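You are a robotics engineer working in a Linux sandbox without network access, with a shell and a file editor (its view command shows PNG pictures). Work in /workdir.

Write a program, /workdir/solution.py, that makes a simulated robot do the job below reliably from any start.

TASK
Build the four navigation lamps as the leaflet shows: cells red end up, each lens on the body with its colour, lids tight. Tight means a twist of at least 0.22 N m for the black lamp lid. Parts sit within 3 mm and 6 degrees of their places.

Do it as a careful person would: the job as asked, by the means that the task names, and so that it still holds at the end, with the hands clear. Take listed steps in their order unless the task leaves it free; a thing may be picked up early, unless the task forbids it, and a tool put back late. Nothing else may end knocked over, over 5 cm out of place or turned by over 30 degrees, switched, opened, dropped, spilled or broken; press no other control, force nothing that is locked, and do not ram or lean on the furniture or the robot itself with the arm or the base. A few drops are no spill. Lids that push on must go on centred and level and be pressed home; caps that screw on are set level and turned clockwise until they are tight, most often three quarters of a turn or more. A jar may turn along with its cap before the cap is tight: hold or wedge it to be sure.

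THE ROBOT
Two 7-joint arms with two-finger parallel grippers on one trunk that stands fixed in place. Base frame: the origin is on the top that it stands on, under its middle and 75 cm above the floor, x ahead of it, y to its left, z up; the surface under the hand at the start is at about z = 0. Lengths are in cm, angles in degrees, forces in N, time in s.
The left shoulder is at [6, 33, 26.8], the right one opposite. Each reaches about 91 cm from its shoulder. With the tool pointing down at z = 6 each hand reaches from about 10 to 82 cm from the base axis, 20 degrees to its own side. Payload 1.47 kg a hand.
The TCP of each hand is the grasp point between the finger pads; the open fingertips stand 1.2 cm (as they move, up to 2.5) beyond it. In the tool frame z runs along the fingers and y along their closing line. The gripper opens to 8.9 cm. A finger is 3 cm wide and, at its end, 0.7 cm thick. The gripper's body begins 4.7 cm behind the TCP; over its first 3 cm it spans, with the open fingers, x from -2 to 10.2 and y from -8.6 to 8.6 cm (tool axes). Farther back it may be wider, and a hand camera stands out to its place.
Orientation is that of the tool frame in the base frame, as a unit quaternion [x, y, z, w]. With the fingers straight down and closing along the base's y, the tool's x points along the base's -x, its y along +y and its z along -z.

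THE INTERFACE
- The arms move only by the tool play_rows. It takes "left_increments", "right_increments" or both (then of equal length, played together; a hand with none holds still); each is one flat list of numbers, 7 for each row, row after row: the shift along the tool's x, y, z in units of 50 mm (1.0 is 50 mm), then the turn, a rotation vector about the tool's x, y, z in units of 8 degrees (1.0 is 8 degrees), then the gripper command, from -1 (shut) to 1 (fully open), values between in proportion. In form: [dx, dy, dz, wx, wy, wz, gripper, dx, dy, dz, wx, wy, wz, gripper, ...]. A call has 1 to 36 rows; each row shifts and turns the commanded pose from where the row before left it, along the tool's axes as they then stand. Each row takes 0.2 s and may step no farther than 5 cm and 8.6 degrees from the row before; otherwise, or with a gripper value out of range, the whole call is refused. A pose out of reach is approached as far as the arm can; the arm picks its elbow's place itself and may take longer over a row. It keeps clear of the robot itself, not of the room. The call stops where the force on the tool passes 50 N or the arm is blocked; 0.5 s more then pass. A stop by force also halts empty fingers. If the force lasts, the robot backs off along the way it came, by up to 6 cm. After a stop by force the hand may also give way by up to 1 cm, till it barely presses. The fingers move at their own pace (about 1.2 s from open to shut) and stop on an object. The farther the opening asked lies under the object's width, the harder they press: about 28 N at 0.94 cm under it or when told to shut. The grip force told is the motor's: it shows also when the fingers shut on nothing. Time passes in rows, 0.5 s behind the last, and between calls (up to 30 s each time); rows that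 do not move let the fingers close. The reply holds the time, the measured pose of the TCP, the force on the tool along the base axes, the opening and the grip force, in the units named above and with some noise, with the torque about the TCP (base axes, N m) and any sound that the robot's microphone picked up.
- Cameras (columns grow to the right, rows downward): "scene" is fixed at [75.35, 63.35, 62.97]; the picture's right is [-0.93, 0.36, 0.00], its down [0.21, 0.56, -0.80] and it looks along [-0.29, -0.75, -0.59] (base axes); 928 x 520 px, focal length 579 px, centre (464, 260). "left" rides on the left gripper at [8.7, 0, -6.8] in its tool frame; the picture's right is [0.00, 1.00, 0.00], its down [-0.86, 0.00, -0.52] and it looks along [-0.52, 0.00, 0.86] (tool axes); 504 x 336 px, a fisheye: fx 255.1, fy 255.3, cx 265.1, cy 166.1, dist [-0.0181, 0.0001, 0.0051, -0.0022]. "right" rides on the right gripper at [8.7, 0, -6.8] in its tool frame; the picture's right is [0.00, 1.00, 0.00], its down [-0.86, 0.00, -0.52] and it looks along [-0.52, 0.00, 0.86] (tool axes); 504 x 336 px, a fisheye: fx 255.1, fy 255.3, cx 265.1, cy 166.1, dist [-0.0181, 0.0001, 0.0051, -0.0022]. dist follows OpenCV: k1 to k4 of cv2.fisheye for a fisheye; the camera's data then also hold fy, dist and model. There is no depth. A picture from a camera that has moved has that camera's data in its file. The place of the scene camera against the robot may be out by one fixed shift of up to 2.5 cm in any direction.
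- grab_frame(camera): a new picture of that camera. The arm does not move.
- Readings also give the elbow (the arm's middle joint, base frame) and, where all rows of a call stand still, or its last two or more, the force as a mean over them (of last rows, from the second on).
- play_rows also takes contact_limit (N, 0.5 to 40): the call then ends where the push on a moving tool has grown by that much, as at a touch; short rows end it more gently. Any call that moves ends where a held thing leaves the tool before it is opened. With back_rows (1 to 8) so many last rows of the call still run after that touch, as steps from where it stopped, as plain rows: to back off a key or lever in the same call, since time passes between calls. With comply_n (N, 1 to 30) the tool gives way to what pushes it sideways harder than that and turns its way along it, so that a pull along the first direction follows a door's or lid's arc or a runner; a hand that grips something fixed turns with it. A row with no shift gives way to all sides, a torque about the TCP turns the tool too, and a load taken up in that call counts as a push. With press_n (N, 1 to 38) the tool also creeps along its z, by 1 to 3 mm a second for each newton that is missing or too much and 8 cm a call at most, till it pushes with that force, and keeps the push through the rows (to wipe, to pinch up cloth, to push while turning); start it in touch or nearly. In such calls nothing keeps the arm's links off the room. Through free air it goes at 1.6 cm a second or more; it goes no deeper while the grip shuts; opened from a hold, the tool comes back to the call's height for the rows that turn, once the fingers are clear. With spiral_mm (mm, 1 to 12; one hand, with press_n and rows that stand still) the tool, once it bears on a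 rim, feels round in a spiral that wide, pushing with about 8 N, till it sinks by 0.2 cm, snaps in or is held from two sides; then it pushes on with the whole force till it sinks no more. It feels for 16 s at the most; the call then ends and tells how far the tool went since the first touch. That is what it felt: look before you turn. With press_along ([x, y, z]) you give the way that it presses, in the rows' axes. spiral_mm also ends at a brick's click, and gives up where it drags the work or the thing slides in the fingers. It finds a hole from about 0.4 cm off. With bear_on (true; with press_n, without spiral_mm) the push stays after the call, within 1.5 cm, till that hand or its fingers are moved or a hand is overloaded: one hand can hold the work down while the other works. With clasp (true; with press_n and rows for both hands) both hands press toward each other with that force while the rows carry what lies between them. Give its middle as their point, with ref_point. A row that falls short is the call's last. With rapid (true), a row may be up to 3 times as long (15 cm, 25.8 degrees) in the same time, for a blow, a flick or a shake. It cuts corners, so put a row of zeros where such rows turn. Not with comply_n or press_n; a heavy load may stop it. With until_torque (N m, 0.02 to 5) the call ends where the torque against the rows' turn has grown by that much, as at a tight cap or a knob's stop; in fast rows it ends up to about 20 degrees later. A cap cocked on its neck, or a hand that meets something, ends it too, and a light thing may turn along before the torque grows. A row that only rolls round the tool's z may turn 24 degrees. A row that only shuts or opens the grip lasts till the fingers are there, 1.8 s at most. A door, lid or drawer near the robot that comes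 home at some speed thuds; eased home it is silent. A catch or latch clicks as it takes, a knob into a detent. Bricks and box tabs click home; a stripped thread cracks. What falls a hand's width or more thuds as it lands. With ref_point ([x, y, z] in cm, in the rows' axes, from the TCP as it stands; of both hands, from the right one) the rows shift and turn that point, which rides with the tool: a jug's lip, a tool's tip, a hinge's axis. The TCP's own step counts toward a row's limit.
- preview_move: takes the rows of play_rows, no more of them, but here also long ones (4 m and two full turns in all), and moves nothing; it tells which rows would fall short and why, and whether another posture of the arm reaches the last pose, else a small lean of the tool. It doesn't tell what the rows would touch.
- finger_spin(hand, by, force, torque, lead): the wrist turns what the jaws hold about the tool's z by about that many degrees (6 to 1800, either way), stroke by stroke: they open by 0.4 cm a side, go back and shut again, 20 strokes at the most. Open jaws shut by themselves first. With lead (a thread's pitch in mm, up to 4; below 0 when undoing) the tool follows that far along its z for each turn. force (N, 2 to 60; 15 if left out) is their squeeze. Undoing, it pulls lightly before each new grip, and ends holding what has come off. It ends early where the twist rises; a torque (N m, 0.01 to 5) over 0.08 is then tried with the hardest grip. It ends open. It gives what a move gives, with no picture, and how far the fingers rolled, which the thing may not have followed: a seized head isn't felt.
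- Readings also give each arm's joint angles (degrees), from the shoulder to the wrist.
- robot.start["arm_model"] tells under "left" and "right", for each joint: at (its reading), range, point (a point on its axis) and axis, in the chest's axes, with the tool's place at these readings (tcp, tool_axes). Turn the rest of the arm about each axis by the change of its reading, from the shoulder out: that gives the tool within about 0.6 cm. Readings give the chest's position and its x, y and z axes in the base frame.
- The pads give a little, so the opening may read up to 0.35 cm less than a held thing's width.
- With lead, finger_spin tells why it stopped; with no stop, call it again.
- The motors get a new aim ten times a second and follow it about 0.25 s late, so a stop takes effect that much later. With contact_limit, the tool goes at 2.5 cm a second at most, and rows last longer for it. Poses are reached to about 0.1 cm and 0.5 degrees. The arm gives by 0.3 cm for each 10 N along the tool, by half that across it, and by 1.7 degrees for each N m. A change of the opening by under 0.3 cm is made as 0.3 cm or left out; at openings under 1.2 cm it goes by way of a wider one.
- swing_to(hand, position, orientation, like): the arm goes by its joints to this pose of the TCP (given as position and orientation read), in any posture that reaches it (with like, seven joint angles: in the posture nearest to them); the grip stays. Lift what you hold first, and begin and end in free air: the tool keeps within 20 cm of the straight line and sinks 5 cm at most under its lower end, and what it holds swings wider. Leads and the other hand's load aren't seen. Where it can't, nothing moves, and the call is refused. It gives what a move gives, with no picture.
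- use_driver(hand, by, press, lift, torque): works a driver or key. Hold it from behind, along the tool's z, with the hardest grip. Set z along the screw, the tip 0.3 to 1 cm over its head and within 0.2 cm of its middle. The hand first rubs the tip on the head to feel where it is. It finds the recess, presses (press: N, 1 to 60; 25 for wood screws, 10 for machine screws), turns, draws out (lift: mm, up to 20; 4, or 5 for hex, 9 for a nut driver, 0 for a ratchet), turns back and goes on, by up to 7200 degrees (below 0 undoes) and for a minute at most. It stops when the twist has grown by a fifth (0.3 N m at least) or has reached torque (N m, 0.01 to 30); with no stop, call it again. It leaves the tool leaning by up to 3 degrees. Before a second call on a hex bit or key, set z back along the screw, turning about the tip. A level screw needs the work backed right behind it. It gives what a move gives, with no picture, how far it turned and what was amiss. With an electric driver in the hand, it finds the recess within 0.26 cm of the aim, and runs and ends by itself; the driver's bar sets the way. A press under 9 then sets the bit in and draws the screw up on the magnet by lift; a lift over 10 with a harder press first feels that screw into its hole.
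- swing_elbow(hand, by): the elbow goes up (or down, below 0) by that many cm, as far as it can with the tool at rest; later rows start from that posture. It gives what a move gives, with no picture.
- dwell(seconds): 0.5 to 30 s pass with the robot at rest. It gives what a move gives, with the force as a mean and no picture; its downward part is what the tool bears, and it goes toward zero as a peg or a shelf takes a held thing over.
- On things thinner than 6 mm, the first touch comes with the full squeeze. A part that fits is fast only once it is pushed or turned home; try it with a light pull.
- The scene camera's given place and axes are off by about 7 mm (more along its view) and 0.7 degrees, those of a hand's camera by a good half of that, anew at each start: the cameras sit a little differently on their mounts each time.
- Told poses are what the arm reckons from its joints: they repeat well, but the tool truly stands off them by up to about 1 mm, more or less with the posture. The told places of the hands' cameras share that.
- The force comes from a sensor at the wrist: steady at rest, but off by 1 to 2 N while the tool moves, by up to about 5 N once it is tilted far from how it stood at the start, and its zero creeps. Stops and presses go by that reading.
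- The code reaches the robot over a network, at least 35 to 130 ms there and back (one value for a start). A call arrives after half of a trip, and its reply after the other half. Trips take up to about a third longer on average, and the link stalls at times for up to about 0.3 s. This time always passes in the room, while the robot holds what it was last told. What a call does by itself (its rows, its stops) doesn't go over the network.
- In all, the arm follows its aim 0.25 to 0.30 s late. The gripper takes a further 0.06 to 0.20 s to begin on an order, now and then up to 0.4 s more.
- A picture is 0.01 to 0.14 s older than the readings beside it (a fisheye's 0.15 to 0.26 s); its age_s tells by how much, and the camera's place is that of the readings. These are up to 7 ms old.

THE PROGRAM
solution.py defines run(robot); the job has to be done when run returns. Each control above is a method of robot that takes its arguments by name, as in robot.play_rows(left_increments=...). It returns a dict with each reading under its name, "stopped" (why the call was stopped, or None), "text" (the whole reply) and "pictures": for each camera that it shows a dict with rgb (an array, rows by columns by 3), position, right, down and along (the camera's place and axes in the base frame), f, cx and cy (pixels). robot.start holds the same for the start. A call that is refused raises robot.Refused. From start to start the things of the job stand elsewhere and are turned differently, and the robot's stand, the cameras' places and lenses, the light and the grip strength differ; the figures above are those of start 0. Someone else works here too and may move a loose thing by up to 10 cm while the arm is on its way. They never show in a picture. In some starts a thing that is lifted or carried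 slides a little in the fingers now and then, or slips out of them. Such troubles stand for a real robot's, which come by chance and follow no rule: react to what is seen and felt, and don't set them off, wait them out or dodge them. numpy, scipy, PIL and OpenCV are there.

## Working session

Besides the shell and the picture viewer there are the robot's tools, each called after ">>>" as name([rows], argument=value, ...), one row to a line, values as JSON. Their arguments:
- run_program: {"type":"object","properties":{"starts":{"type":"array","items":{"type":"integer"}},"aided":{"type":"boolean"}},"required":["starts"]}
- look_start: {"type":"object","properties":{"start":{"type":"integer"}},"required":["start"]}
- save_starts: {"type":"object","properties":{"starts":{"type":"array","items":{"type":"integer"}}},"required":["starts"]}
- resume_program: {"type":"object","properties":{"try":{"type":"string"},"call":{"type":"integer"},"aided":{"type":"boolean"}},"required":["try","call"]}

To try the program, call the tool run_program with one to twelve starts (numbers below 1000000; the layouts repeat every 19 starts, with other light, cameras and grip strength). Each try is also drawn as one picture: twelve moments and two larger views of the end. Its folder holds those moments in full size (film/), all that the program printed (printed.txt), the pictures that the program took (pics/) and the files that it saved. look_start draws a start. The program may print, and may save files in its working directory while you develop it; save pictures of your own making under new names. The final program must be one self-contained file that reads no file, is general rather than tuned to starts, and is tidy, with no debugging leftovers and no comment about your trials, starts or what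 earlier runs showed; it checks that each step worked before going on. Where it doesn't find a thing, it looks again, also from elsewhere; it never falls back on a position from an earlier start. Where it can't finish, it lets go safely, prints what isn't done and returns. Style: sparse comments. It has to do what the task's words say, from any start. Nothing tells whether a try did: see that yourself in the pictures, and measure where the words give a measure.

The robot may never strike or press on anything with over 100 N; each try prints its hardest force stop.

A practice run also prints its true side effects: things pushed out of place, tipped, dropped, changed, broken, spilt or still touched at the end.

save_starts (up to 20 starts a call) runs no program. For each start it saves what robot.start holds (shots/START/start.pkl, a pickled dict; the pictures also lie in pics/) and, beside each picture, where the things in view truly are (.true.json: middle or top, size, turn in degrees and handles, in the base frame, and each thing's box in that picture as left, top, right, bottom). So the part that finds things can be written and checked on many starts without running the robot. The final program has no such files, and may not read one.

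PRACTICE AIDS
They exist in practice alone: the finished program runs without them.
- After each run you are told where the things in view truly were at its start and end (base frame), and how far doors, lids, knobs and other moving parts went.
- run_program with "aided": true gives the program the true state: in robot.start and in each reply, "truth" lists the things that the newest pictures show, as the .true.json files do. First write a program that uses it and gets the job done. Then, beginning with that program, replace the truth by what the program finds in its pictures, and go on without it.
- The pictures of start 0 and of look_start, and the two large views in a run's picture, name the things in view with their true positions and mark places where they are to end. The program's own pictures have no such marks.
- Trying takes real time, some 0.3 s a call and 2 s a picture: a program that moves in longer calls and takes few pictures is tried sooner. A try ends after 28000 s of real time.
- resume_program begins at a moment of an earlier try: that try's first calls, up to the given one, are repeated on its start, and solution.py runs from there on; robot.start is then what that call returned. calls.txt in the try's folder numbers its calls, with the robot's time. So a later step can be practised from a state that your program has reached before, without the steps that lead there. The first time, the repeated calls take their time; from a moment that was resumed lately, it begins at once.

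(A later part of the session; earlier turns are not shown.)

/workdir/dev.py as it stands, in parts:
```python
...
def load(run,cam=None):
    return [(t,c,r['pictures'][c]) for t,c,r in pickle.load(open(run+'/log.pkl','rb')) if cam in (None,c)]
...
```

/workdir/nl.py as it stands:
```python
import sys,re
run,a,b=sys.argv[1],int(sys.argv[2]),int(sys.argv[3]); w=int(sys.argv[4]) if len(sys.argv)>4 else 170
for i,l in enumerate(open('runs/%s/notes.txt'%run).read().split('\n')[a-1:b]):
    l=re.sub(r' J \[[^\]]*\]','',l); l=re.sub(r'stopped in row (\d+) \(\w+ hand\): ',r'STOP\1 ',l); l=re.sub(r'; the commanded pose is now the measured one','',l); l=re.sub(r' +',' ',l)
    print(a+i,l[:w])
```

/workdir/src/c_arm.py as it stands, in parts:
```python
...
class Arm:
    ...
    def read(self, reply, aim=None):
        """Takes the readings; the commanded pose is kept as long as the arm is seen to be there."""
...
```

```bash
cd /workdir && cat src/b_vision.py
```

```text
# ---------------------------------------------------------------- pictures

class Camera:
    """What is learnt about one hand camera: the error of its mount and its colour cast."""

    def __init__(self):
        self.shift, self.twist, self.gains = np.zeros(3), np.eye(3), np.ones(3, np.float32)


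class Shot:
    """One fisheye picture, with the pose and opening of the hand that took it."""

    def __init__(self, picture, camera, pose, opening):
        self.camera, self.pose, self.boxes = camera, pose, finger_boxes(opening)
        self.raw = np.asarray(picture["rgb"], np.float32)
        self.told = np.array(picture["position"], float)
        u, _, vt = np.linalg.svd(np.column_stack([picture["right"], picture["down"], picture["along"]]))
        self.told_axes = u @ vt
        self.focal = np.array([picture["f"], picture["fy"]])
        self.middle = np.array([picture["cx"], picture["cy"]])
        self.dist = np.r_[np.asarray(picture["dist"], float)[::-1], 1.0]
        self.maps = self.gains = self.load = None

    @property
    def eye(self):
        return self.told + self.told_axes @ self.camera.shift

    @property
    def axes(self):
        return self.told_axes @ self.camera.twist

    def project(self, points):
        q = (points - self.eye) @ self.axes
        r = np.hypot(q[..., 0], q[..., 1]) + 1e-12
        t = np.minimum(np.arctan2(r, q[..., 2]), 1.5)
        return q[..., :2] * (t * np.polyval(self.dist, t * t) / r)[..., None] * self.focal + self.middle

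    def ray(self, pixels):
        m = (np.asarray(pixels, float) - self.middle) / self.focal
        d = np.linalg.norm(m, axis=-1, keepdims=True) + 1e-12
        t = d
        for _ in range(4):
            t = d / np.polyval(self.dist, t * t)
        return np.concatenate([m / d * np.sin(t), np.cos(t)], -1) @ self.axes.T

    def on_level(self, pixel, z):
        d = self.ray(pixel)
        return self.eye + d * (z - self.eye[2]) / min(d[2], -1e-3)

    def sees(self, points, solids=(), margin=0.1):
        uv = self.project(points)
        rows, cols = self.raw.shape[:2]
        ok = (uv[:, 0] > 4) & (uv[:, 0] < cols - 5) & (uv[:, 1] > 4) & (uv[:, 1] < rows - 20)
        ok &= np.linalg.norm((uv - self.middle) / self.focal, axis=1) < 0.98
        rest = np.flatnonzero(ok & (uv[:, 1] > 0.55 * rows))
        if len(rest):
            start = (points[rest] - self.pose[0]) @ self.pose[1]
            way = (self.eye - self.pose[0]) @ self.pose[1] - start + 1e-9
            t = (self.boxes[:, :, None] + np.array([-1, 1])[:, None, None] * (0.1, -0.03, 0.1) - start) / way
            ok[rest] = ~(np.maximum(t.min(1).max(-1), 0.02) < t.max(1).min(-1)).any(0)
        for solid in solids:
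            ok[ok] = ~solid.hides(points[ok], self.eye, margin)
        return ok

    def sample(self, name, uv):
        flat = uv.reshape(-1, uv.shape[-2], 2).astype(np.float32)
        image = self.map(name)
        out = cv2.remap(image, flat, None, cv2.INTER_LINEAR, borderMode=cv2.BORDER_REPLICATE)
        return out.reshape(uv.shape[:-1] + image.shape[2:])

    def map(self, name):
        if self.gains is not self.camera.gains:
            self.gains = self.camera.gains
            self.maps = colour_maps(np.minimum(self.raw * self.gains, 255 * self.gains.min()))
        return self.maps[name]

    def plan_view(self, names, grid, solids=()):
        """Maps sampled at a grid of points, NaN where these are out of view."""
        seen = self.sees(grid.reshape(-1, 3), [*solids, self.load] if self.load else solids).reshape(grid.shape[:2])
        uv = self.project(grid)
        return [np.where(seen, self.sample(name, uv), np.nan) for name in names]


def colour_maps(rgb):
    """The picture, and for each colour of the scene how well each pixel matches it (0 to 1)."""
    soft = cv2.GaussianBlur(rgb, (0, 0), 0.7)
    r, g, b = (soft[..., i] + 8 for i in range(3))
    warm, cool = np.log(r / g), np.log(b / g)
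    table = 1 - ramp(np.hypot(warm + 0.23, cool - 0.08), 0.08, 0.14)
    value = soft.max(2)
    level = value / (np.percentile(value[table > 0.5], 65) if table.sum() > 500 else 130.0)
    grey = 1 - ramp(np.hypot(warm - 0.03, cool + 0.06), 0.10, 0.18)
    red = ramp(warm, 0.4, 0.7) * ramp(cool + warm * 0.5, -0.4, -0.1)
    blue = ramp(cool, 0.16, 0.34) * (1 - ramp(warm, 0.3, 0.6))
    maps = dict(
        rgb=rgb, value=rgb.max(2), pale=rgb.min(2), red=red, blue=blue, table=table * ramp(level, 0.2, 0.35),
        green=ramp(-warm, 0.1, 0.4) * ramp(-cool, 0.06, 0.22),
        yellow=ramp(-cool - 0.7 * warm, 0.45, 0.75) * ramp(warm, -0.1, 0.1),
        white=grey * ramp(level, 0.5, 0.8),
        black=np.maximum(grey * (1 - ramp(level, 0.75, 1.0)), 1 - ramp(level, 0.26, 0.4)),
        wood=(1 - ramp(np.hypot(warm - 0.2, (cool + 0.4) * 0.6), 0.09, 0.15)) * ramp(level, 0.35, 0.5),
        led=ramp(-cool, 0.12, 0.35) * ramp(level, 0.5, 0.7) * (1 - ramp(warm, 0.3, 0.5)),
        cell=np.maximum(np.maximum(red, blue), ramp(warm + 2 * np.minimum(cool, 0.1), 0.12, 0.3) * ramp(warm, 0.03, 0.12)))
    return {name: np.ascontiguousarray(m, np.float32) for name, m in maps.items()}


# ---------------------------------------------------------------- outline fitting

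def rim(centre, axis, radius, count):
    """Points, tangents and outward directions of a circle."""
    out = radials(axis, count)
    return np.stack([centre + radius * out, np.cross(axis, out), out])


def flanks(solid, eye, count):
    """The same for the two straight sides of a cylinder's silhouette."""
    d = eye - solid.centre
    d = d - (d @ solid.axis) * solid.axis
    reach = np.linalg.norm(d)
    if reach < 1.3 * solid.radius:
        return np.zeros((3, 0, 3))
    c, side = solid.radius / reach, np.cross(solid.axis, d / reach)
    out = np.repeat([c * d / reach + s * np.sqrt(1 - c * c) * side for s in (-1, 1)], count, axis=0)
    along = np.tile(np.linspace(-0.4, 0.4, count), 2)[:, None] * solid.height * solid.axis
    return np.stack([solid.centre + along + solid.radius * out, np.broadcast_to(solid.axis, out.shape), out])


def facing(line, eye):
    return (line[2] * unit(eye - line[0])).sum(1)


def silhouette(solid, eye, count=28):
    lines = [flanks(solid, eye, int(np.clip(solid.height / solid.radius * count / 7, 2, count / 2)))]
    for end, sign in ((solid.top, 1), (solid.foot, -1)):
        line = rim(end, solid.axis, solid.radius, count)
        lines.append(line[:, (facing(line, eye) > 0) != (sign * solid.axis @ (eye - end) > 0)])
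    return np.concatenate(lines, 1)


def outline(part, eye):
    """The silhouette of a part and the edges that show within it."""
    count = 24 if part.kind == "cell" else 48
    lines = [silhouette(part, eye, count)]
    sign = 1 if part.axis @ (eye - part.centre) > 0 else -1
    end = part.top if sign > 0 else part.foot
    if sign * part.axis @ unit(eye - end) > 0.25:
        line = rim(end, part.axis, part.radius, count)
        if part.kind in ("ring", "lens"):
            lines.append(line[:, facing(line, eye) > 0])
        if sign > 0 or part.kind != "cell":
            lines += [rim(end + sign * rise * part.axis, part.axis, r, count if r > 1 else 12) for r, rise in part.shape.marks]
    if part.kind == "cell":
        line = rim(part.foot + CELL_RED_FROM * part.axis, part.axis, part.radius, count)
        lines.append(line[:, facing(line, eye) > 0.2])
    return np.concatenate(lines, 1)


def normals(shot, line):
    """Pixels of an outline, their outward normals, and how far each moves outward per cm of shift."""
    uv = shot.project(line[0])
    slope = (shot.project(line[0][None] + 0.01 * np.eye(3)[:, None]) - uv) / 0.01
    t = np.einsum("knc,nk->nc", slope, line[1])
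    n = unit(np.column_stack([t[:, 1], -t[:, 0]]))
    gain = np.einsum("knc,nc->nk", slope, n)
    flip = np.where((gain * line[2]).sum(1) < 0, -1, 1)[:, None]
    return uv, n * flip, gain * flip


def find_edges(shot, line, name, sign, reach, least):
    """Searches across an outline for edges; gives the points, gains, offsets (px) and which were found."""
    if not line.shape[1]:
        return line[0], line[0], np.zeros(0), np.zeros(0, bool)
    uv, n, gain = normals(shot, line)
    steps = np.arange(-reach - 2.5, reach + 2.51, 0.5)
    profile = shot.sample(name, uv[:, None] + steps[:, None] * n[:, None])
    slope = 2 * gaussian_filter1d(profile, 1.4, axis=1, order=1, mode="nearest")
    slope = np.linalg.norm(slope, axis=2) if slope.ndim == 3 else slope * sign
    peak = (slope[:, 1:-1] >= slope[:, :-2]) & (slope[:, 1:-1] > slope[:, 2:]) & (np.abs(steps[1:-1]) <= reach)
    worth = np.where(peak, slope[:, 1:-1], 0) / (1 + (steps[1:-1] / reach) ** 2)
    i, k = np.arange(len(uv)), 1 + worth.argmax(1)
    a, b, c = slope[i, k - 1], slope[i, k], slope[i, k + 1]
    offset = steps[k] + 0.25 * np.clip((a - c) / np.minimum(a - 2 * b + c, -1e-6), -1, 1)
    return line[0], gain, offset, peak[i, k - 1] & (b > least)


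def robust_step(rows, offsets, scale, prior, pull):
    """Least squares with outliers weighted down; prior holds the inverse spread of each unknown."""
    step = np.zeros(rows.shape[1])
    for spread in (4 * scale, 2 * scale, scale, scale):
        w = 1 / (1 + ((offsets - rows @ step) / spread) ** 2) / max(1.0, 2 * scale) ** 2
        step = np.linalg.solve(rows.T @ (rows * w[:, None]) + np.diag(prior ** 2),
                               rows.T @ (w * offsets) + prior ** 2 * pull)
    return step


def solids_for(shot, solids, part):
    """Those solids that may hide the part in this picture."""
    way = unit(part.centre - shot.eye)
    near = []
    for solid in list(solids) + ([shot.load] if shot.load else []):
        d = solid.centre - shot.eye
        if np.linalg.norm(d - (d @ way) * way) < np.hypot(solid.radius, solid.height / 2) + 3.6:
            near.append(solid)
    return near


def visible(part, shot, line, solids):
    seen = shot.sees(line[0], solids)
    if part.kind == "cell" and abs(part.axis[2]) > 0.8:
        seen &= line[0, :, 2] > HOLDER_TOP + 0.2
    return seen


def paint(part):
    return {"cell": "cell", "lid": "black"}.get(part.kind, part.colour)


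def fit_part(start, shots, solids, coarse=(), fine=(2.0, 1.5, 1.5), shift=1.0, tilt=20.0, frame=np.eye(3), pivot=None):
    """Refines a pose on the part's colour (coarse reaches, px), then on all its edges (fine reaches).

    shift and tilt tell how far off the given pose may be, along the frame's axes and about them at the pivot.
    Gives the part and the share of its edges that agree.
    """
    prior = 1 / np.r_[np.ones(3) * shift, np.ones(3) * np.radians(tilt)]
    pivot = start.centre if pivot is None else pivot
    near = [solids_for(shot, solids, start) for shot in shots]
    part, change, found = start, np.zeros(6), 0.0
    for stage, reach in enumerate(tuple(coarse) + tuple(fine)):
        rough = stage < len(coarse)
        search = (paint(part), -1, reach, 0.06) if rough else ("rgb", 0, reach, 4.0)
        rows, offsets, total = [np.zeros((0, 6))], [np.zeros(0)], 0
        for shot, hiding in zip(shots, near):
            line = silhouette(part, shot.eye) if rough else outline(part, shot.eye)
            points, gain, offset, ok = find_edges(shot, line[:, visible(part, shot, line, hiding)], *search)
            lever = points - pivot - frame @ change[:3]
            rows.append(np.hstack([gain @ frame, np.cross(lever, gain) @ frame])[ok])
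            offsets.append(offset[ok])
            total += len(ok)
        rows, offsets = np.concatenate(rows), np.concatenate(offsets)
        if len(offsets) < 8:
            return part, 0.0
        step = robust_step(rows, offsets, max(0.35, reach / 4), prior, -change)
        change = change + step
        spin = cv2.Rodrigues(frame @ change[3:])[0]
        part = start.moved(pivot + frame @ change[:3] + spin @ (start.centre - pivot), spin @ start.axis)
        found = np.sum(np.abs(offsets - rows @ step) < 0.7) / total
    return part, float(found)


def locate(guess, shots, solids):
    """The pose that fits best near a rough guess, and the share of its edges that agree."""
    flat, fine = guess.kind in ("ring", "lid"), (3.0, 2.0, 1.5)
    rough = fit_part(guess, shots, solids, (9, 6, 4, 3), (), 2.0, 0.5 if flat else 30.0)[0]
    fits = [fit_part(rough, shots, solids, fine=fine)]
    if guess.colour == "white" and fits[0][1] < 0.8:
        fits.append(fit_part(guess, shots, solids, fine=(4.0,) + fine, tilt=3.0))
    if flat and 0.25 < max(agree for _, agree in fits) < 0.8:
        fits += [fit_part(rough.moved(rough.centre, rough.axis + 0.33 * way), shots, solids, (6, 4, 3), fine, 2.0)
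                 for way in radials(rough.axis, 5)]
    return max(fits, key=lambda fit: fit[1])


def fit_load(was, shot, solids):
    """The pose of the part in the hand: about as it was, unless one that has slid down or swung fits much better."""
    at, axes = shot.pose
    closing = unit(axes[:, 1] * (1, 1, 0))
    frame = np.column_stack([np.cross(closing, UP), closing, UP])
    pinch = at + (fingertip(2 * was.radius) - was.shape.bite / 2) * axes[:, 2]

    def edges(part):
        return max(visible(part, shot, outline(part, shot.eye), ()).sum(), 1)

    def fits(drops, swings, shift, tilt):
        for drop, swing in itertools.product(drops, swings):
            spin = turn(closing, swing)
            guess = was.moved(pinch + spin @ (was.centre - pinch) - drop * UP, spin @ was.axis)
            part, agree = fit_part(guess, [shot], solids, (), (3.0, 2.0, 1.5, 1.5), shift, tilt, frame, pinch)
            unlikely = angle(part.axis, was.axis) / 200 + 2 * max(part.foot[2] - was.foot[2] - 0.1, 0) * (not swing)
            yield part, agree * min(edges(part) / edges(was), 1) - unlikely

    drops = np.arange(0, was.shape.bite, 0.22)
    now, agree = next(fits([0], [0], (0.02, 0.06, 0.03), (0.6, 0.3, 0.01)))
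    for enough, margin, *freedom in ((0.85, 0.1, drops, [0], (0.02, 0.06, 0.3), (0.6, 2.0, 0.01)),
                                     (0.36, 0.2, drops[::2], (0, -12, 12, -25, 25), (0.4, 0.06, 0.3), (1.0, 10.0, 1.0))):
        if agree < enough:
            other, better = max(fits(*freedom), key=lambda fit: fit[1])
            if better > agree + margin:
                now, agree = other, better
    return now


def circle_on(shot, name, face, axis, radius):
    return shot.sample(name, shot.project(rim(face, axis, radius, 40)[0])[None])


def shows_hole(shot, face, axis):
    """How clearly a face has a lone dark spot in its middle, from 0 to 1."""
    middle, around = (circle_on(shot, "value", face, axis, radius) for radius in (0.2, 0.85))
    return 1 - ramp(middle.min() / (np.percentile(around, 15) + 1), 0.5, 0.8)


def looks_like_top(part, shot, face):
    """How much a face looks like the top, from 0 to 1: a ring has its LEDs there, a lid has its hole below."""
    if part.kind == "ring":
        rgb = circle_on(shot, "rgb", face, part.axis, 1.25)[0]
        waves = np.abs(np.fft.rfft(rgb[:, 2] / (rgb[:, 1] + 1))) / (len(rgb) / 2)
        eightfold, washed_out = waves[8] - waves[[5, 6, 10, 11]].mean(), ramp(np.median(rgb.min(1)), 235, 250)
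        return max(ramp(circle_on(shot, "led", face, part.axis, 1.25).mean(), 0.05, 0.3),
                   ramp(eightfold, 0.008, 0.025), 0.5 * washed_out)
    return 1 - shows_hole(shot, face, part.axis)


def contrast(part, shot, solids):
    """How much more the part's colour shows just inside its silhouette than outside; None if hidden."""
    line = silhouette(part, shot.eye, 16)
    seen = visible(part, shot, line, solids)
    if seen.mean() < 0.4:
        return None
    uv, n, _ = normals(shot, line[:, seen])
    depth = np.clip(0.26 * shot.focal[0] / np.linalg.norm(part.centre - shot.eye), 1.8, 5.0)
    inside, outside = shot.sample(paint(part), np.stack([uv - depth * n, uv + depth * n]))
    score = float(np.mean(inside - 0.6 * outside))
    view = unit(shot.eye - part.centre)
    if part.kind == "cell":
        near = unit(np.cross(part.axis, np.cross(view, part.axis))) * part.radius
        spots = shot.project(part.foot + near + np.outer([2.2, 2.9, 4.1, 4.5], part.axis))[None]
        ends = (shot.sample("blue", spots) - shot.sample("red", spots))[0] * (1, 1, -1, -1)
        score += 0.5 * (float(np.mean(ends if abs(part.axis @ view) < 0.95 else
                                      ends[2:] if part.axis @ view > 0 else ends[:2])) - 0.8)
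    elif part.kind != "lens" and abs(part.axis @ view) > 0.5:
        face = part.top if part.axis @ view > 0 else part.foot
        top = looks_like_top(part, shot, face)
        score += 0.4 * ((top if part.axis @ view > 0 else 1 - top) - 0.6)
        if part.kind == "ring":
            # It is as white as the plate: there its hole and LEDs have to stand in for its outline.
            score += 0.6 * float(np.mean(inside * outside)) * (0.6 * shows_hole(shot, face, part.axis) + 0.4 * top)
    return score


def likeness(part, shots, solids):
    """The mean contrast over the pictures that show the part, and their number."""
    scores = [s for s in (contrast(part, shot, solids_for(shot, solids, part)) for shot in shots) if s is not None]
    return (float(np.mean(scores)) if scores else 0.0), len(scores)


def right_way(part, shots, solids):
    """The part, end for end if it clearly looks more like that; a lens is the same either way."""
    other = part.moved(part.centre, -part.axis)
    if part.kind == "lens":
        return other if other.axis[2] > 0.75 else part
    return other if likeness(other, shots, solids)[0] > likeness(part, shots, solids)[0] + 0.15 else part


# ---------------------------------------------------------------- the rack

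class Rack:
    """The plate with the four lamp bodies, and the parts that sit in them."""
    SPOTS = np.array([[-6.0, -5.0, 0], [-6.0, 5.0, 0], [6.0, -5.0, 0], [6.0, 5.0, 0]])
    WELL, TOP, POST = 1.18, 5.6, 11.0

    def __init__(self):
        self.origin, self.yaw = np.zeros(3), 0.0
        self.colours = [None] * 4
        self.filled = {}

    def spot(self, lamp, side=0):
        return self.origin + turn(UP, self.yaw) @ (self.SPOTS[lamp] + (side * self.WELL, 0, 0))

    def corners(self, margin=0.0):
        return self.origin + (np.sign(self.SPOTS) * np.add((11.5, 10.2, 0), margin)) @ turn(UP, self.yaw).T

    def bears(self, part):
        return any(np.linalg.norm((part.centre - self.spot(lamp))[:2]) < 2.6 for lamp in range(4))

    def vacant(self, kind):
        seats = [(kind, lamp, side) for lamp in range(4) for side in ((-1, 1) if kind == "cell" else (0,))]
        return [seat for seat in seats if seat not in self.filled]

    def seated(self, seat, colour=None):
        kind, lamp, side = seat
        shape = SHAPES[kind]
        return Part.make(kind, colour or self.filled[seat], self.spot(lamp, side) + (shape.seat + shape.height / 2) * UP)

    def solids(self):
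        out = []
        for lamp in range(4):
            spot = self.spot(lamp)
            out.append(column(spot, 2.55, spot[2] + 1.7, spot[2] + 5.2))
            out.append(column(spot, 2.15, spot[2] + 5.2, spot[2] + self.TOP))
            out.append(column(spot, 0.25, spot[2] + self.TOP, spot[2] + self.POST))
        return out + [self.seated(seat) for seat in self.filled]

    def around(self, seat):
        """The solids that may hide the part in that seat: not those that it covers."""
        spot = self.spot(seat[1])
        return [s for s in self.solids() if seat[0] == "cell" or s.radius < 0.5 or np.linalg.norm((s.centre - spot)[:2]) > 2]

    def outline(self, shot):
        """Visible edges of the bodies, each with its outward direction toward the brighter side."""
        eye, solids, lines = shot.eye, self.solids(), []
        for lamp in range(4):
            spot = self.spot(lamp)
            foot = rim(spot + 1.17 * UP, UP, 2.97, 36)
            shoulder = rim(spot + 5.12 * UP, UP, 2.57, 36)
            low, high = rim(spot + 2.9 * UP, UP, 2.6, 30), rim(spot + 3.52 * UP, UP, 2.57, 30)
            low[2] *= -1
            own = [foot[:, facing(foot, eye) > 0], shoulder[:, facing(shoulder, eye) < -0.05],
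                   flanks(column(spot, 2.57, spot[2] + 3.7, spot[2] + 5.1), eye, 4),
                   low[:, facing(low, eye) < -0.35], high[:, facing(high, eye) > 0.35]]
            own += [rim(self.spot(lamp, side) + self.TOP * UP, UP, 0.725, 20) for side in (-1, 1)
                    if ("cell", lamp, side) not in self.filled]
            line = np.concatenate(own, 1)
            body = solids[3 * lamp:3 * lamp + 2]
            others = solids[:3 * lamp] + solids[3 * lamp + 2:] + ([shot.load] if shot.load else [])
            seen = shot.sees(line[0], solids_for(shot, others, body[0]), 0.08)
            lines.append(line[:, seen & ~body[0].hides(line[0], eye, -0.05) & ~body[1].hides(line[0], eye, -0.05)])
        return np.concatenate(lines, 1)

    def fit(self, shots, reaches=(4, 2.5, 1.5, 1.5), calibrate=False):
        """Fits its place, and on request the camera's mount; gives the share of edges that agree."""
        camera, loose = shots[0].camera, 1.0 if calibrate else 1e4
        prior = np.r_[0.3, 0.3, 1.0 if calibrate else 8.0, 3.0, np.full(3, 2.0 * loose), np.full(3, 80.0 * loose)]
        found = 0.0
        for reach in reaches:
            rows, offsets, total = [], [], 0
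            for shot in shots:
                points, gain, offset, ok = find_edges(shot, self.outline(shot), "value", 1, reach, 2.5)
                rows.append(np.column_stack([gain, np.cross(points - self.origin, gain)[:, 2], -gain @ shot.told_axes,
                                             -np.cross(points - shot.eye, gain) @ shot.told_axes])[ok])
                offsets.append(offset[ok])
                total += len(ok)
            rows, offsets = np.concatenate(rows), np.concatenate(offsets)
            if len(offsets) < 30:
                return 0.0
            pull = np.r_[0, 0, -self.origin[2], 0, -camera.shift, -Rotation.from_matrix(camera.twist).as_rotvec()]
            step = robust_step(rows, offsets, max(0.3, reach / 5), prior, pull * np.r_[[1] * 4, [calibrate] * 6])
            self.origin, self.yaw = self.origin + step[:3], self.yaw + np.degrees(step[3])
            if calibrate:
                camera.shift = camera.shift + step[4:7]
                camera.twist = Rotation.from_rotvec(step[7:]).as_matrix() @ camera.twist
            found = np.sum(np.abs(offsets - rows @ step) < 0.7) / total
        return float(found)

    def search(self, shots, known=False):
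        """Looks for a pale plate with four dark feet in a plan view; gives how well the best place matches."""
        grid = GRID[::2, ::2] + 1.2 * UP
        views = np.array([shot.plan_view(["pale"], grid)[0] for shot in shots])
        seen = ~np.isnan(views).all(0)
        pale = np.nan_to_num(views).max(0)
        pale = np.where(seen, pale, np.median(pale[seen])).astype(np.float32)
        x, y = np.meshgrid(*[np.arange(-34, 35) * 0.5] * 2, indexing="ij")
        best = (-1.0, None, None)
        for yaw in range(0, 180, 3):
            c, s, _ = heading(yaw)
            u, v = np.abs(c * x + s * y), np.abs(c * y - s * x)
            plate = (u < 11.3) & (v < 10.0)
            model = np.where(np.hypot(u - 6, v - 5) < 2.9, -2.0, np.where(plate, 1.0, -0.3))
            used = (u < 12.8) & (v < 11.5)
            model = ((model - model[used].mean()) * used).astype(np.float32)
            match = cv2.filter2D(pale, -1, model)
            mean = cv2.filter2D(pale, -1, (used / used.sum()).astype(np.float32))
            power = cv2.filter2D(pale * pale, -1, used.astype(np.float32)) - used.sum() * mean ** 2
            match /= np.sqrt((np.maximum(power, 0) + used.sum() * 200.0) * (model ** 2).sum())
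            i, j = np.unravel_index(match.argmax(), match.shape)
            if match[i, j] > best[0]:
                best = (float(match[i, j]), grid[i, j] * (1, 1, 0), yaw)
        self.origin = best[1]
        self.yaw = self.yaw + (best[2] - self.yaw + 90) % 180 - 90 if known else float(best[2])
        return best[0]

    def balance(self, shots):
        """Sets the camera's colour gains so that the plate is grey."""
        spots = np.array([(x, y, PLATE_TOP) for x in np.linspace(-10, 10, 15) for y in np.linspace(-8, 8, 13)
                          if np.hypot(abs(x) - 6, abs(y) - 5) > 3.8]) @ turn(UP, self.yaw).T + self.origin
        pixels = []
        for shot in shots:
            uv = np.round(shot.project(spots[shot.sees(spots, self.solids(), 0.6)])).astype(int)
            pixels.append(shot.raw[uv[:, 1], uv[:, 0]] + 1)
        pixels = np.concatenate(pixels)
        shots[0].camera.gains = np.median(pixels[:, 1:2] / pixels, axis=0).astype(np.float32)

    def read_colours(self, shots):
        votes = np.zeros((4, 4))
        for lamp, shot in itertools.product(range(4), shots):
            band = rim(self.spot(lamp) + 3.2 * UP, UP, 2.6, 40)
            points = band[0][(facing(band, shot.eye) > 0.35) & shot.sees(band[0], self.solids(), 0.0)]
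            if len(points):
                votes[lamp] += [shot.sample(c, shot.project(points)[None]).sum() for c in COLOURS]
        votes /= votes.sum(1, keepdims=True) + 1e-6
        order = max(itertools.permutations(range(4)), key=lambda p: votes[range(4), p].sum())
        self.colours = [COLOURS[i] for i in order]
```

```bash
cd /workdir && grep -nE "STOP|the force on|>work_in|<work_in|fits check_hold" runs/028_start238/notes.txt | sed -n '/lid 0 0/,$p' | sed -E 's/J \[[^]]*\]//; s/the force on the tool.*/STOP/; s/best.*n 6//; s/fits check_hold//; s/stopped in row//' | cut -c1-150 | grep -v "held lid" | head -50; grep -nE "rack \[" runs/028_start238/notes.txt | tail -42 | awk '{printf "%s%s%s%s%s ", $1,$3,$4,$5,$6; print $7,$8}' | head -0
```

```text
801:  >work_in (left (lid 0 0) 285)
804:    #388 l t626 P[60.52, 1.52, 13.3] y-75 l0 err [-0.05  0.05  1.41] w 5.20 F [-0.3  0.7  0.4]   5 (left hand): STOP
813:    #392 l t630 P[60.55, 1.55, 13.29] y-75 l0 err [0.02 0.04 1.41] w 5.20 F [-0.3  0.9  0.6]   4 (left hand): STOP
822:    #396 l t634 P[60.65, 1.44, 13.39] y-75 l1 err [-0.    0.    1.52] w 5.20 F [-0.2  0.6  0.4]   4 (left hand): STOP
831:    #400 l t638 P[60.68, 1.6, 13.33] y-75 l1 err [ 0.09 -0.09  1.47] w 5.20 F [-0.2  0.3  0.9]   4 (left hand): STOP
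840:    #404 l t642 P[60.84, 1.45, 13.5] y-75 l1 err [ 0.04 -0.05  1.61] w 5.20 F [0.1 0.2 0.9]   4 (left hand): STOP
849:    #408 l t646 P[60.5, 1.53, 13.2] y-75 l0 err [-0.05  0.07  1.3 ] w 5.20 F [ 0.4  0.4 -0.1]   5 (left hand): STOP
858:    #412 l t650 P[60.73, 1.61, 13.37] y-75 l1 err [-0.02 -0.02  1.47] w 5.20 F [-0.5  0.2  0.7]   4 (left hand): STOP
867:    #416 l t654 P[60.42, 1.45, 13.39] y-75 l1 err [0.01 0.07 1.51] w 5.20 F [1.  0.4 0.4]   5 (left hand): STOP
876:    #420 l t658 P[60.61, 1.25, 13.5] y-75 l1 err [-0.   -0.08  1.6 ] w 5.20 F [ 0.9 -0.1  0.5]   4 (left hand): STOP
885:    #424 l t663 P[60.48, 1.64, 12.62] y-75 l1 err [-0.01 -0.13  0.76] w 5.20 F [ 0.5 -0.2  0.9]   6 (left hand): STOP
886:  <work_in True
941:  >work_in (left (lid 2 0) 285)
944:    #458 l t746 P[60.67, 13.4, 13.43] y-75 l2 err [-0.04 -0.01  1.41] w 5.40 F [0.2 0.2 0.2]   4 (left hand): STOP
953:    #462 l t750 P[60.62, 13.41, 13.34] y-75 l2 err [-0.02  0.    1.34] w 5.40 F [0.4 0.6 0.4]   4 (left hand): STOP
962:    #466 l t754 P[60.78, 13.22, 13.54] y-75 l2 err [ 0.1  -0.08  1.55] w 5.40 F [ 0.3 -0.1  0.7]   4 (left hand): STOP
971:    #470 l t758 P[60.59, 13.51, 13.28] y-75 l2 err [-0.11  0.01  1.27] w 5.40 F [-0.3  0.   0.6]   4 (left hand): STOP
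980:    #474 l t762 P[60.7, 13.44, 13.41] y-75 l2 err [-0.09  0.09  1.41] w 5.40 F [-0.5  0.8  0.6]   4 (left hand): STOP
989:    #478 l t766 P[60.54, 13.54, 12.66] y-75 l2 err [0.11 0.07 0.69] w 5.40 F [0.4 0.5 0.7]   6 (left hand): STOP
990:  <work_in True
1042:  >work_in (left (lid 1 0) 270)
1045:    #510 l t840 P[50.5, 1.53, 12.64] y-90 l0 err [-0.09  0.03  0.57] w 5.28 F [0.6 0.  0.4]   6 (left hand): STOP
1046:  <work_in True
1104:  >work_in (left (lid 3 0) 285)
1107:    #546 l t925 P[50.65, 13.46, 13.42] y-75 l0 err [-0.03  0.01  1.36] w 5.20 F [0.  0.8 0.2]   4 (left hand): STOP
1116:    #550 l t928 P[50.63, 13.45, 13.43] y-75 l0 err [-0.01  0.01  1.34] w 5.20 F [0.1 0.5 0. ]   4 (left hand): STOP
1125:    #554 l t932 P[50.72, 13.39, 13.52] y-75 l1 err [0.06 0.02 1.42] w 5.20 F [0.8 0.2 0.3]   4 (left hand): STOP
1134:    #558 l t936 P[50.62, 13.64, 13.37] y-75 l1 err [-0.06 -0.03  1.23] w 5.20 F [-0.2  0.6  0.3]   4 (left hand): STOP
1143:    #562 l t940 P[50.81, 13.49, 13.53] y-75 l1 err [ 0.02 -0.01  1.39] w 5.20 F [0.4 0.3 0.4]   4 (left hand): STOP
1152:    #566 l t944 P[50.51, 13.64, 13.29] y-75 l2 err [-0.01  0.06  1.16] w 5.20 F [0.2 0.5 0.6]   5 (left hand): STOP
1161:    #570 l t948 P[50.84, 13.67, 13.51] y-75 l2 err [0.07 0.   1.39] w 5.20 F [0.2 0.4 0.8]   4 (left hand): STOP
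1170:    #574 l t953 P[50.55, 13.5, 13.4] y-75 l2 err [-0.05  0.03  1.28] w 5.20 F [0.2 1.  0. ]   5 (left hand): STOP
1179:    #578 l t957 P[50.73, 13.3, 13.53] y-75 l1 err [ 0.02 -0.08  1.4 ] w 5.20 F [0.4 0.4 0.7]   4 (left hand): STOP
1188:    #582 l t961 P[50.6, 13.75, 13.39] y-75 l2 err [-0.02 -0.06  1.26] w 5.20 F [-0.5  0.   0.1]   5 (left hand): STOP
1197:    #586 l t965 P[50.99, 13.43, 13.51] y-75 l2 err [0.05 0.09 1.36] w 5.20 F [0.3 0.4 0.6]   5 (left hand): STOP
1206:    #590 l t970 P[50.42, 13.65, 12.63] y-75 l2 err [-0.03 -0.07  0.52] w 5.20 F [ 0.8 -0.4  0.8]   6 (left hand): STOP
1207:  <work_in True
```

```bash
cd /workdir && python nl.py 028_start238 755 794 | sed -E 's/J \[[^]]*\]//' | cut -c1-170; cat src/b_world.py
```

```text
755  #368 l t596 P[50.66, 13.39, 16.99] y150 l0 err [ 0.01 0.02 -0.03] w 5.16 F [ 0.3 0.1 -0.1] 
756  #369 shot110
757  >check_hold (left shot110)
758  <check_hold False
759  fits check_hold (white lens[50.58, 13.41, 14.85]/[0.002, 0.004, 1.0] 0.76) best (white lens[50.57, 13.41, 14.83]/[0.001, 0.005, 1.0] 0.78) n 12 held white lens[-0.08
760  rack [55.57 7.46 0.05] 90.02 0.87
761  <line_up 150
762  >work_in (left (lens 3 0) 150)
763  >push_home (left P[50.65, 13.43, 9.69] y150 l0)
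764  #370 l t600 P[50.71, 13.44, 10.62] y150 l0 err [0.06 0.01 0.03] w 5.16 F [0.4 0. 0.2] 
765  #371 l t602 P[50.65, 13.45, 9.7] y150 l0 err [0.07 0.03 0.21] w 5.16 F [-0.5 0. 2.8] 
766  <work_in True
767  #372 l t603 P[50.64, 13.42, 9.57] y150 l0 err [ 0.06 -0. 0.08] w 6.44 F [ 0.5 -0.5 0.4] 
768  #373 l t605 P[50.59, 13.48, 13.6] y150 l0 err [0.01 0.06 0.11] w 6.44 F [ 0.3 -0.3 0. ] 
769  >confirm (left (lens 3 0) white lens[50.56, 13.44, 7.43]/[0.002, 0.004, 1.0])
770  #374 shot111
771  rack [55.58 7.44 0.04] 90.03 0.78
772  fits confirm (white lens[50.6, 13.44, 7.6]/[0.002, 0.002, 1.0] 0.81) best (white lens[50.6, 13.44, 7.6]/[0.002, 0.002, 1.0] 0.81) n 1 held None filled 16
773 >fill ((lid 0 0))
774  >take ((left lid[51.6, 43.77, 1.52]/[-0.002, 0.028, 1.0] P[51.6, 43.82, 3.36] y-165 l2 7.20 0))
775  #376 l t608 P[51.63, 43.82, 15.08] y124 l0 err [ 0.03 0.05 -0.02] w 7.16 F [ 0.3 -0.3 0.4] 
776  #377 shot112
777  #378 l t612 P[51.64, 43.79, 8.08] y-165 l2 err [ 0.04 -0.03 -0.04] w 7.16 F [ 0.4 -0.3 0.5] 
778  #379 shot113
779  >refine (lid[51.6, 43.77, 1.52]/[-0.002, 0.028, 1.0] (shot112 shot113))
780  fit lid[51.55, 43.74, 1.54]/[0.006, 0.012, 1.0] 1.00
781  fit lid[51.56, 43.74, 1.55]/[0.0, 0.0, 1.0] 1.00
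782  <refine lid[51.56, 43.74, 1.55]/[0.0, 0.0, 1.0]
783  #380 l t615 P[51.61, 43.68, 3.36] y-165 l1 err [ 0.05 -0.06 -0.03] w 7.16 F [ 0.1 -0.1 0.5] 
784  #381 shot114
785  >refine (lid[51.56, 43.74, 1.55]/[0.0, 0.0, 1.0] (shot112 shot113 shot114))
786  fit lid[51.56, 43.74, 1.6]/[0.01, 0.003, 1.0] 0.93
787  fit lid[51.57, 43.74, 1.61]/[0.0, 0.0, 1.0] 0.90
788  <refine lid[51.57, 43.74, 1.61]/[0.0, 0.0, 1.0]
789  #382 l t618 P[51.6, 43.66, 3.39] y-165 l0 err [ 0.04 -0.08 0. ] w 5.20 F [ 0.5 -0.3 0.5] 
790  #383 l t618 P[51.59, 43.72, 5.81] y-165 l0 err [ 0.03 -0.02 -0.08] w 5.20 F [ 0.4 0. -0.1] 
791  <take True
792  >insert (left (lid 0 0))
793  >line_up (left (lid 0 0))
794  #385 l t623 P[60.54, 1.45, 15.22] y-75 l0 err [-0.04 -0.01 0.12] w 5.20 F [ 0.5 -0.3 -0.2] 


# ---------------------------------------------------------------- the bench

# The score at which a sighting is believed, and how much more it takes for a part in an odd pose.
SURE, ODD = 1.15, 0.25


def cells_of(points):
    index = np.round((points[..., :2] - GRID[0, 0, :2]) / STEP).astype(int)
    return np.clip(index[..., 0], 0, GRID.shape[0] - 1), np.clip(index[..., 1], 0, GRID.shape[1] - 1)


def disc(radius, step=STEP):
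    span = np.arange(-int(radius / step), int(radius / step) + 1) * step
    return (np.hypot(span[:, None], span) <= radius + 1e-6).astype(np.uint8)


def filled(points):
    """The grid cells within the convex hull of the points."""
    mask = np.zeros(GRID.shape[:2], np.uint8)
    cv2.fillConvexPoly(mask, cv2.convexHull(np.stack(cells_of(points)[::-1], -1).astype(np.int32)), 1)
    return mask > 0


def patches(mask, width, area):
    """The connected patches of a mask that are that wide and that large, largest first."""
    mask = cv2.morphologyEx(mask.astype(np.uint8), cv2.MORPH_OPEN, np.ones((int(width / STEP) | 1,) * 2, np.uint8))
    _, labels, stats, _ = cv2.connectedComponentsWithStats(mask)
    return [labels == i + 1 for i in np.argsort(-stats[1:, 4]) if stats[i + 1, 4] * STEP ** 2 > area]


def blobs(shots, name, z, radius, region, hollow=0.0, solids=(), sign=1):
    """Places at about that height where a disc or ring of a colour stands out, best first."""
    grid = GRID[::2, ::2] + z * UP
    views = np.array([shot.plan_view([name], grid, solids)[0] for shot in shots])
    mean = np.nansum(views, 0) / np.maximum((~np.isnan(views)).sum(0), 1)
    span = np.arange(-9, 10) * 2 * STEP
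    r = np.hypot(span[:, None], span)
    inside = (r >= hollow) & (r <= radius + 0.05)
    outside = (r > radius + 0.3) & (r < radius + 1.5) | (r < hollow - 0.9)
    kernel = sign * (inside / inside.sum() - 0.9 * outside / outside.sum())
    match = cv2.filter2D(mean.astype(np.float32), -1, kernel) * region[::2, ::2]
    best = (match == maximum_filter(match, 5)) & (match > 0.08)
    return grid[best][np.argsort(-match[best])], np.sort(match[best])[::-1]


def overlap(a, b):
    return b.distance(np.array([a.foot, a.centre, a.top])).min() < min(a.radius, a.height / 2) - 0.3


class Bench:
    """The table with its boards and leaflet, the rack and the loose parts."""

    def __init__(self, bases):
        self.bases, self.rack, self.parts, self.failures = bases, Rack(), [], []
        self.table = self.free = np.ones(GRID.shape[:2], bool)
        self.ground = np.zeros(GRID.shape[:2], np.float32)

    def solids(self, skip=None):
        return self.rack.solids() + [part for part in self.parts if part is not skip]

    def failures_at(self, part):
        return [grasp for grasp in self.failures if np.linalg.norm(grasp.part.centre - part.centre) < 1.2]

    def showing(self, shots, part):
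        """The pictures with a free view of the part's middle, nearest first."""
        solids, free = self.solids(part), []
        for shot in shots:
            sight = part.centre + np.outer(np.linspace(0.1, 1, 40), shot.eye - part.centre)
            if (shot.sees(part.centre[None], solids_for(shot, solids, part))[0]
                    and np.all(self.ground[cells_of(sight)] < np.maximum(sight[:, 2], 3))):
                free.append(shot)
        return sorted(free, key=lambda shot: np.linalg.norm(shot.eye - part.centre))

    def map_ground(self, shots):
        coarse = GRID[::2, ::2]
        views = np.array([shot.plan_view(["table"], coarse) + shot.plan_view(["table", "wood"], coarse + BOARD_TOP * UP)
                          for shot in shots])
        blue, beside, wood = (cv2.resize(m, GRID.shape[1::-1]) for m in np.nansum(views, 0).astype(np.float32))
        self.table = filled(GRID[np.any(patches(blue > 0.8, 1.5, 60), 0)])
        self.ground[:] = 0
        for board in patches(self.table & (wood > 0.6 + 3 * beside), 1.0, 120):
            self.ground[filled(cv2.boxPoints(cv2.minAreaRect(GRID[board][:, :2].astype(np.float32))))] = BOARD_TOP
        hidden = self.table & (blue < 0.5) & (self.ground == 0) & ~filled(self.rack.corners(1.5))
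        for stand in patches(hidden & (GRID[..., 0] < self.rack.origin[0]), 7.0, 100):
            front = np.where(stand, GRID[..., 0], 0).max(0)
            self.ground = np.maximum(self.ground, np.clip(LEAFLET_SLOPE * (front - GRID[..., 0]), 0, LEAFLET_TOP),
                                     dtype=np.float32)
        self.free = self.table & (self.ground <= BOARD_TOP)
        for base in self.bases:
            self.free &= np.linalg.norm(GRID[..., :2] - base[:2], axis=-1) > 10

    def map_holder(self, shots):
        """Raises the ground round the holes of the cell holder, full or empty."""
        cells = [part.centre for part in self.parts if part.kind == "cell" and part.foot[2] > 0.5 < part.axis[2]]
        spots, match = blobs(shots, "value", HOLDER_TOP, 0.7, self.free & (self.ground > 0), sign=-1)
        holes = [spot for spot, dark in zip(spots, match) if dark > 25 and all(s.distance(spot) > 1 for s in self.solids())]
        spots = np.array(cells + holes).reshape(-1, 3) * (1, 1, 0)
        steps = np.linalg.norm(spots[:, None] - spots, axis=2)
        spots = spots[(np.abs(steps - HOLDER_PITCH) < 0.45).sum(1) >= 2]
        if len(spots):
            centre, size, tilt = cv2.minAreaRect(spots[:, :2].astype(np.float32))
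            self.ground[filled(cv2.boxPoints((centre, np.add(size, 2 * HOLDER_RIM), tilt)))] = HOLDER_TOP

    def guesses(self, shots, sample, odd, region):
        """For each promising place, the poses that a part may have there."""
        name, radius, half = paint(sample), sample.radius, sample.height / 2
        lying = [heading(h) for h in range(0, 180 if sample.kind == "lens" else 360, 30)]
        if sample.kind == "cell":
            looks = [("red", 4.9, 0, 1.8, [UP])]
            if odd:
                looks = [("red", 1.3, 0, 1.8, lying), ("red", 3.2, 0, 1.8, lying), ("blue", 4.2, 0, -1.4, [-UP])]
        elif sample.kind == "lens":
            looks = [(name, 3.4, 0, 0, lying)] if odd else [(name, 5.1, 1.9, half, [UP])]
        else:
            looks = [(name, 1.4, 0, 0.3, [UP])]
            if odd:
                looks += [(name, 3.3, 0, 0.3, [UP]), (name, radius + 0.6, 0, 0, lying)]
        hiding = self.solids() if odd else ()
        found = [(blobs(shots, name, z, radius, self.free & region, hollow, hiding)[0], offset, axes)
                 for name, z, hollow, offset, axes in looks]
        if sample.kind == "ring":
            plate = filled(self.rack.corners(-1.0)) & region
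            found.append((blobs(shots, "value", PLATE_TOP + 1.4, 0.3, plate, 0, self.solids(), -1)[0], half, [UP]))
            found.append((blobs(shots, "led", PLATE_TOP + 1.5, 1.5, plate, 0.9, self.solids())[0], half, [UP]))
        for spots, offset, axes in found:
            clear = np.min([solid.distance(spots) for solid in self.solids()], 0) > 0.1
            yield [[sample.moved(spot - offset * axis, axis) for axis in axes] for spot in spots[clear]]

    def examine(self, guess, shots, solids):
        """How sure it is that there is such a part near the guess, and that part."""
        part, agree = locate(guess, shots, solids)
        part = right_way(part, shots, solids)
        score, views = likeness(part, shots, solids)
        return (score + agree - 0.15 * len(self.failures_at(part))) * (views >= 2), part

    def spot_parts(self, shots, kind, colour, count, odd=False, region=True):
        """Adds up to that many parts that the pictures show standing, or on request in odd poses."""
        solids, plate, found = self.solids(), filled(self.rack.corners()), []
        for places in self.guesses(shots, Part.make(kind, colour, (0, 0, 0)), odd, region):
            for poses in places[:count + 6]:
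                near = self.showing(shots, poses[0])[:6]
                guess = max(poses, key=lambda g: likeness(g, near[:3], solids)[0])
                score, part = self.examine(guess, near, solids)
                sunk = plate[cells_of(part.centre)] and part.centre[2] < PLATE_TOP + 0.2
                if -0.5 < part.centre[2] - part.drop < HOLDER_TOP + 0.6 and not sunk:
                    found.append((score - ODD * (odd or part.axis[2] < 0.75), part))
        added = []
        for score, part in sorted(found, key=lambda f: -f[0]):
            if score > SURE and len(added) < count and not any(overlap(part, other) for other in solids + added):
                added.append(part)
        self.parts += added

    def spot_on_lamps(self, shots, kind, colour):
        """Adds a part that has landed on a lamp or has stuck on its way in."""
        found = []
        for seat in self.rack.vacant(kind):
            home, solids = self.rack.seated(seat, colour), self.rack.around(seat) + self.parts
            near = [s for s in shots if np.linalg.norm(s.eye - home.centre) < 28 and s.sees(home.top[None])[0]]
            rises = np.arange(0, home.shape.entry - home.shape.seat + 0.5, 0.8)
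            guess = max((home.moved(home.centre + rise * UP) for rise in rises), key=lambda g: likeness(g, near, solids)[0])
            found.append(self.examine(guess, near, solids))
        for score, part in sorted(found, key=lambda f: -f[0])[:1]:
            if score > SURE + ODD and not any(overlap(part, other) for other in self.solids() if isinstance(other, Part)
                                              and other.kind == kind):
                self.parts.append(part)

    def wanted(self):
        """Kind, colour and number of the parts that are neither in a lamp nor known to lie about."""
        known = [(p.kind, p.colour) for p in self.parts] + [(seat[0], c) for seat, c in self.rack.filled.items()]
        return [(kind, colour, count - known.count((kind, colour))) for kind, colour, count in STOCK
                if count > known.count((kind, colour))]

    def spot_wanted(self, shots, region=True):
        for odd in (False, True):
            for kind, colour, count in self.wanted():
                self.spot_parts(shots, kind, colour, count, odd, region)
        for kind, colour, _ in self.wanted():
            self.spot_on_lamps(shots, kind, colour)

    def forget_gone(self, shots):
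        """Drops the parts that the pictures show not to be where they were; gives them."""
        gone = []
        for part in self.parts:
            near = [s for s in self.showing(shots, part) if np.linalg.norm(s.eye - part.centre) < 34]
            score, views = likeness(part, near, self.solids(part))
            if views and score < 0.3:
                gone.append(part)
        self.parts = [part for part in self.parts if part not in gone]
        return gone


class Relief:
    """The heights of all that stands on the bench, each widened by several margins."""
    MARGINS = (0.0, 0.25, 0.6, 1.2)

    def __init__(self, bench, solids):
        tops = np.zeros_like(bench.ground)
        shapes = [bench.rack.corners() + PLATE_TOP * UP] + [solid.rims() for solid in solids]
        for points in sorted(shapes, key=lambda p: p[:, 2].max()):
            tops[filled(points)] = points[:, 2].max()
        self.height = np.maximum(bench.ground, tops)
        self.layers = np.stack([cv2.dilate(self.height, disc(margin)) for margin in self.MARGINS], -1)

    def depth(self, points):
        """For each margin, how deep the lowest of these points lies in the relief."""
        return (self.layers[cells_of(points)] - points[:, 2:]).max(0)

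    def crowding(self, arm, pose, opening):
        """A cost for how near the hand and the forearm come to things."""
        depth = self.depth(np.concatenate([placed(pose, hand_points(round(opening, 1))), arm.forearm(pose)]))
        return float(np.clip(depth[1:], 0, (0.8, 1.0, 1.0)) @ (40, 3, 1)) + HOPELESS * (depth[0] > 0.45)
```

```bash
cd /workdir && cat > lidtruth.py <<'EOF'
import json,glob,re,sys,numpy as np
def truth(l):
    T={}
    for f in glob.glob('shots/%d/pics/*.true.json'%l)+glob.glob('shots/%d/*.true.json'%l):
        d=json.load(open(f)); 
        for t in (d if isinstance(d,list) else d.get('things',d.get('truth'))):
            if 'lid' in t['name']: T[tuple(t['middle'])]=1
    return np.array(list(T))
if __name__=='__main__':
    f=(glob.glob('shots/10/pics/*.true.json')+glob.glob('shots/10/*.true.json'))[0]; print(open(f).read()[:400]); print(truth(10))
EOF
python lidtruth.py; grep -nE "<refine lid|^ *#[0-9]+ l .* w 5\.[234]" runs/028_start238/notes.txt | grep -B0 -A1 "<refine lid" | sed -E 's/J \[[^]]*\]//' | cut -c1-130
```

```text
{"time_s": 0.0, "things": [{"name": "lamp rack", "centre": [56.0, 7.5, 5.5], "size": [23.0, 21.0, 11.0], "yaw": 90.0, "tilt": 0, "foot_top_z": [0.0, 11.0], "box": [401, 204, 560, 341]}, {"name": "blue cell", "centre": [60.0, -26.5, 3.4], "size": [1.4, 1.4, 5.0], "yaw": 90.0, "tilt": 0, "foot_top_z": [0.9, 5.9], "box": [407, 159, 415, 177]}, {"name": "blue cell", "centre": [69.1, -20.7, 2.5], "size
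[]
782:  <refine lid[51.56, 43.74, 1.55]/[0.0, 0.0, 1.0]
788:  <refine lid[51.57, 43.74, 1.61]/[0.0, 0.0, 1.0]
789:  #382 l t618 P[51.6, 43.66, 3.39] y-165 l0 err [ 0.04 -0.08  0.  ] w 5.20 F [ 0.5 -0.3  0.5]   
--
922:  <refine lid[60.08, 34.95, 1.6]/[0.0, 0.0, 1.0]
928:  <refine lid[60.08, 34.95, 1.61]/[0.0, 0.0, 1.0]
929:  #452 l t737 P[60.05, 34.88, 3.42] y-180 l0 err [-0.03 -0.07 -0.02] w 5.40 F [ 0.9 -0.2  0.2]   
--
1023:  <refine lid[64.86, 23.06, 1.53]/[-0.0, 0.0, 1.0]
1029:  <refine lid[64.87, 23.06, 1.61]/[0.0, 0.0, 1.0]
1030:  #504 l t831 P[64.87, 23.02, 3.45] y-165 l0 err [ 0.01 -0.04  0.09] w 5.28 F [0.6 0.2 0.5]   
--
1082:  <refine lid[43.09, 43.73, 1.6]/[-0.0, 0.0, 1.0]
1088:  <refine lid[43.09, 43.74, 1.62]/[0.0, 0.0, 1.0]
1089:  #538 l t914 P[43.12, 43.74, 3.43] y-165 l0 err [ 0.03  0.01 -0.01] w 5.20 F [0.7 0.4 0.5]   
```

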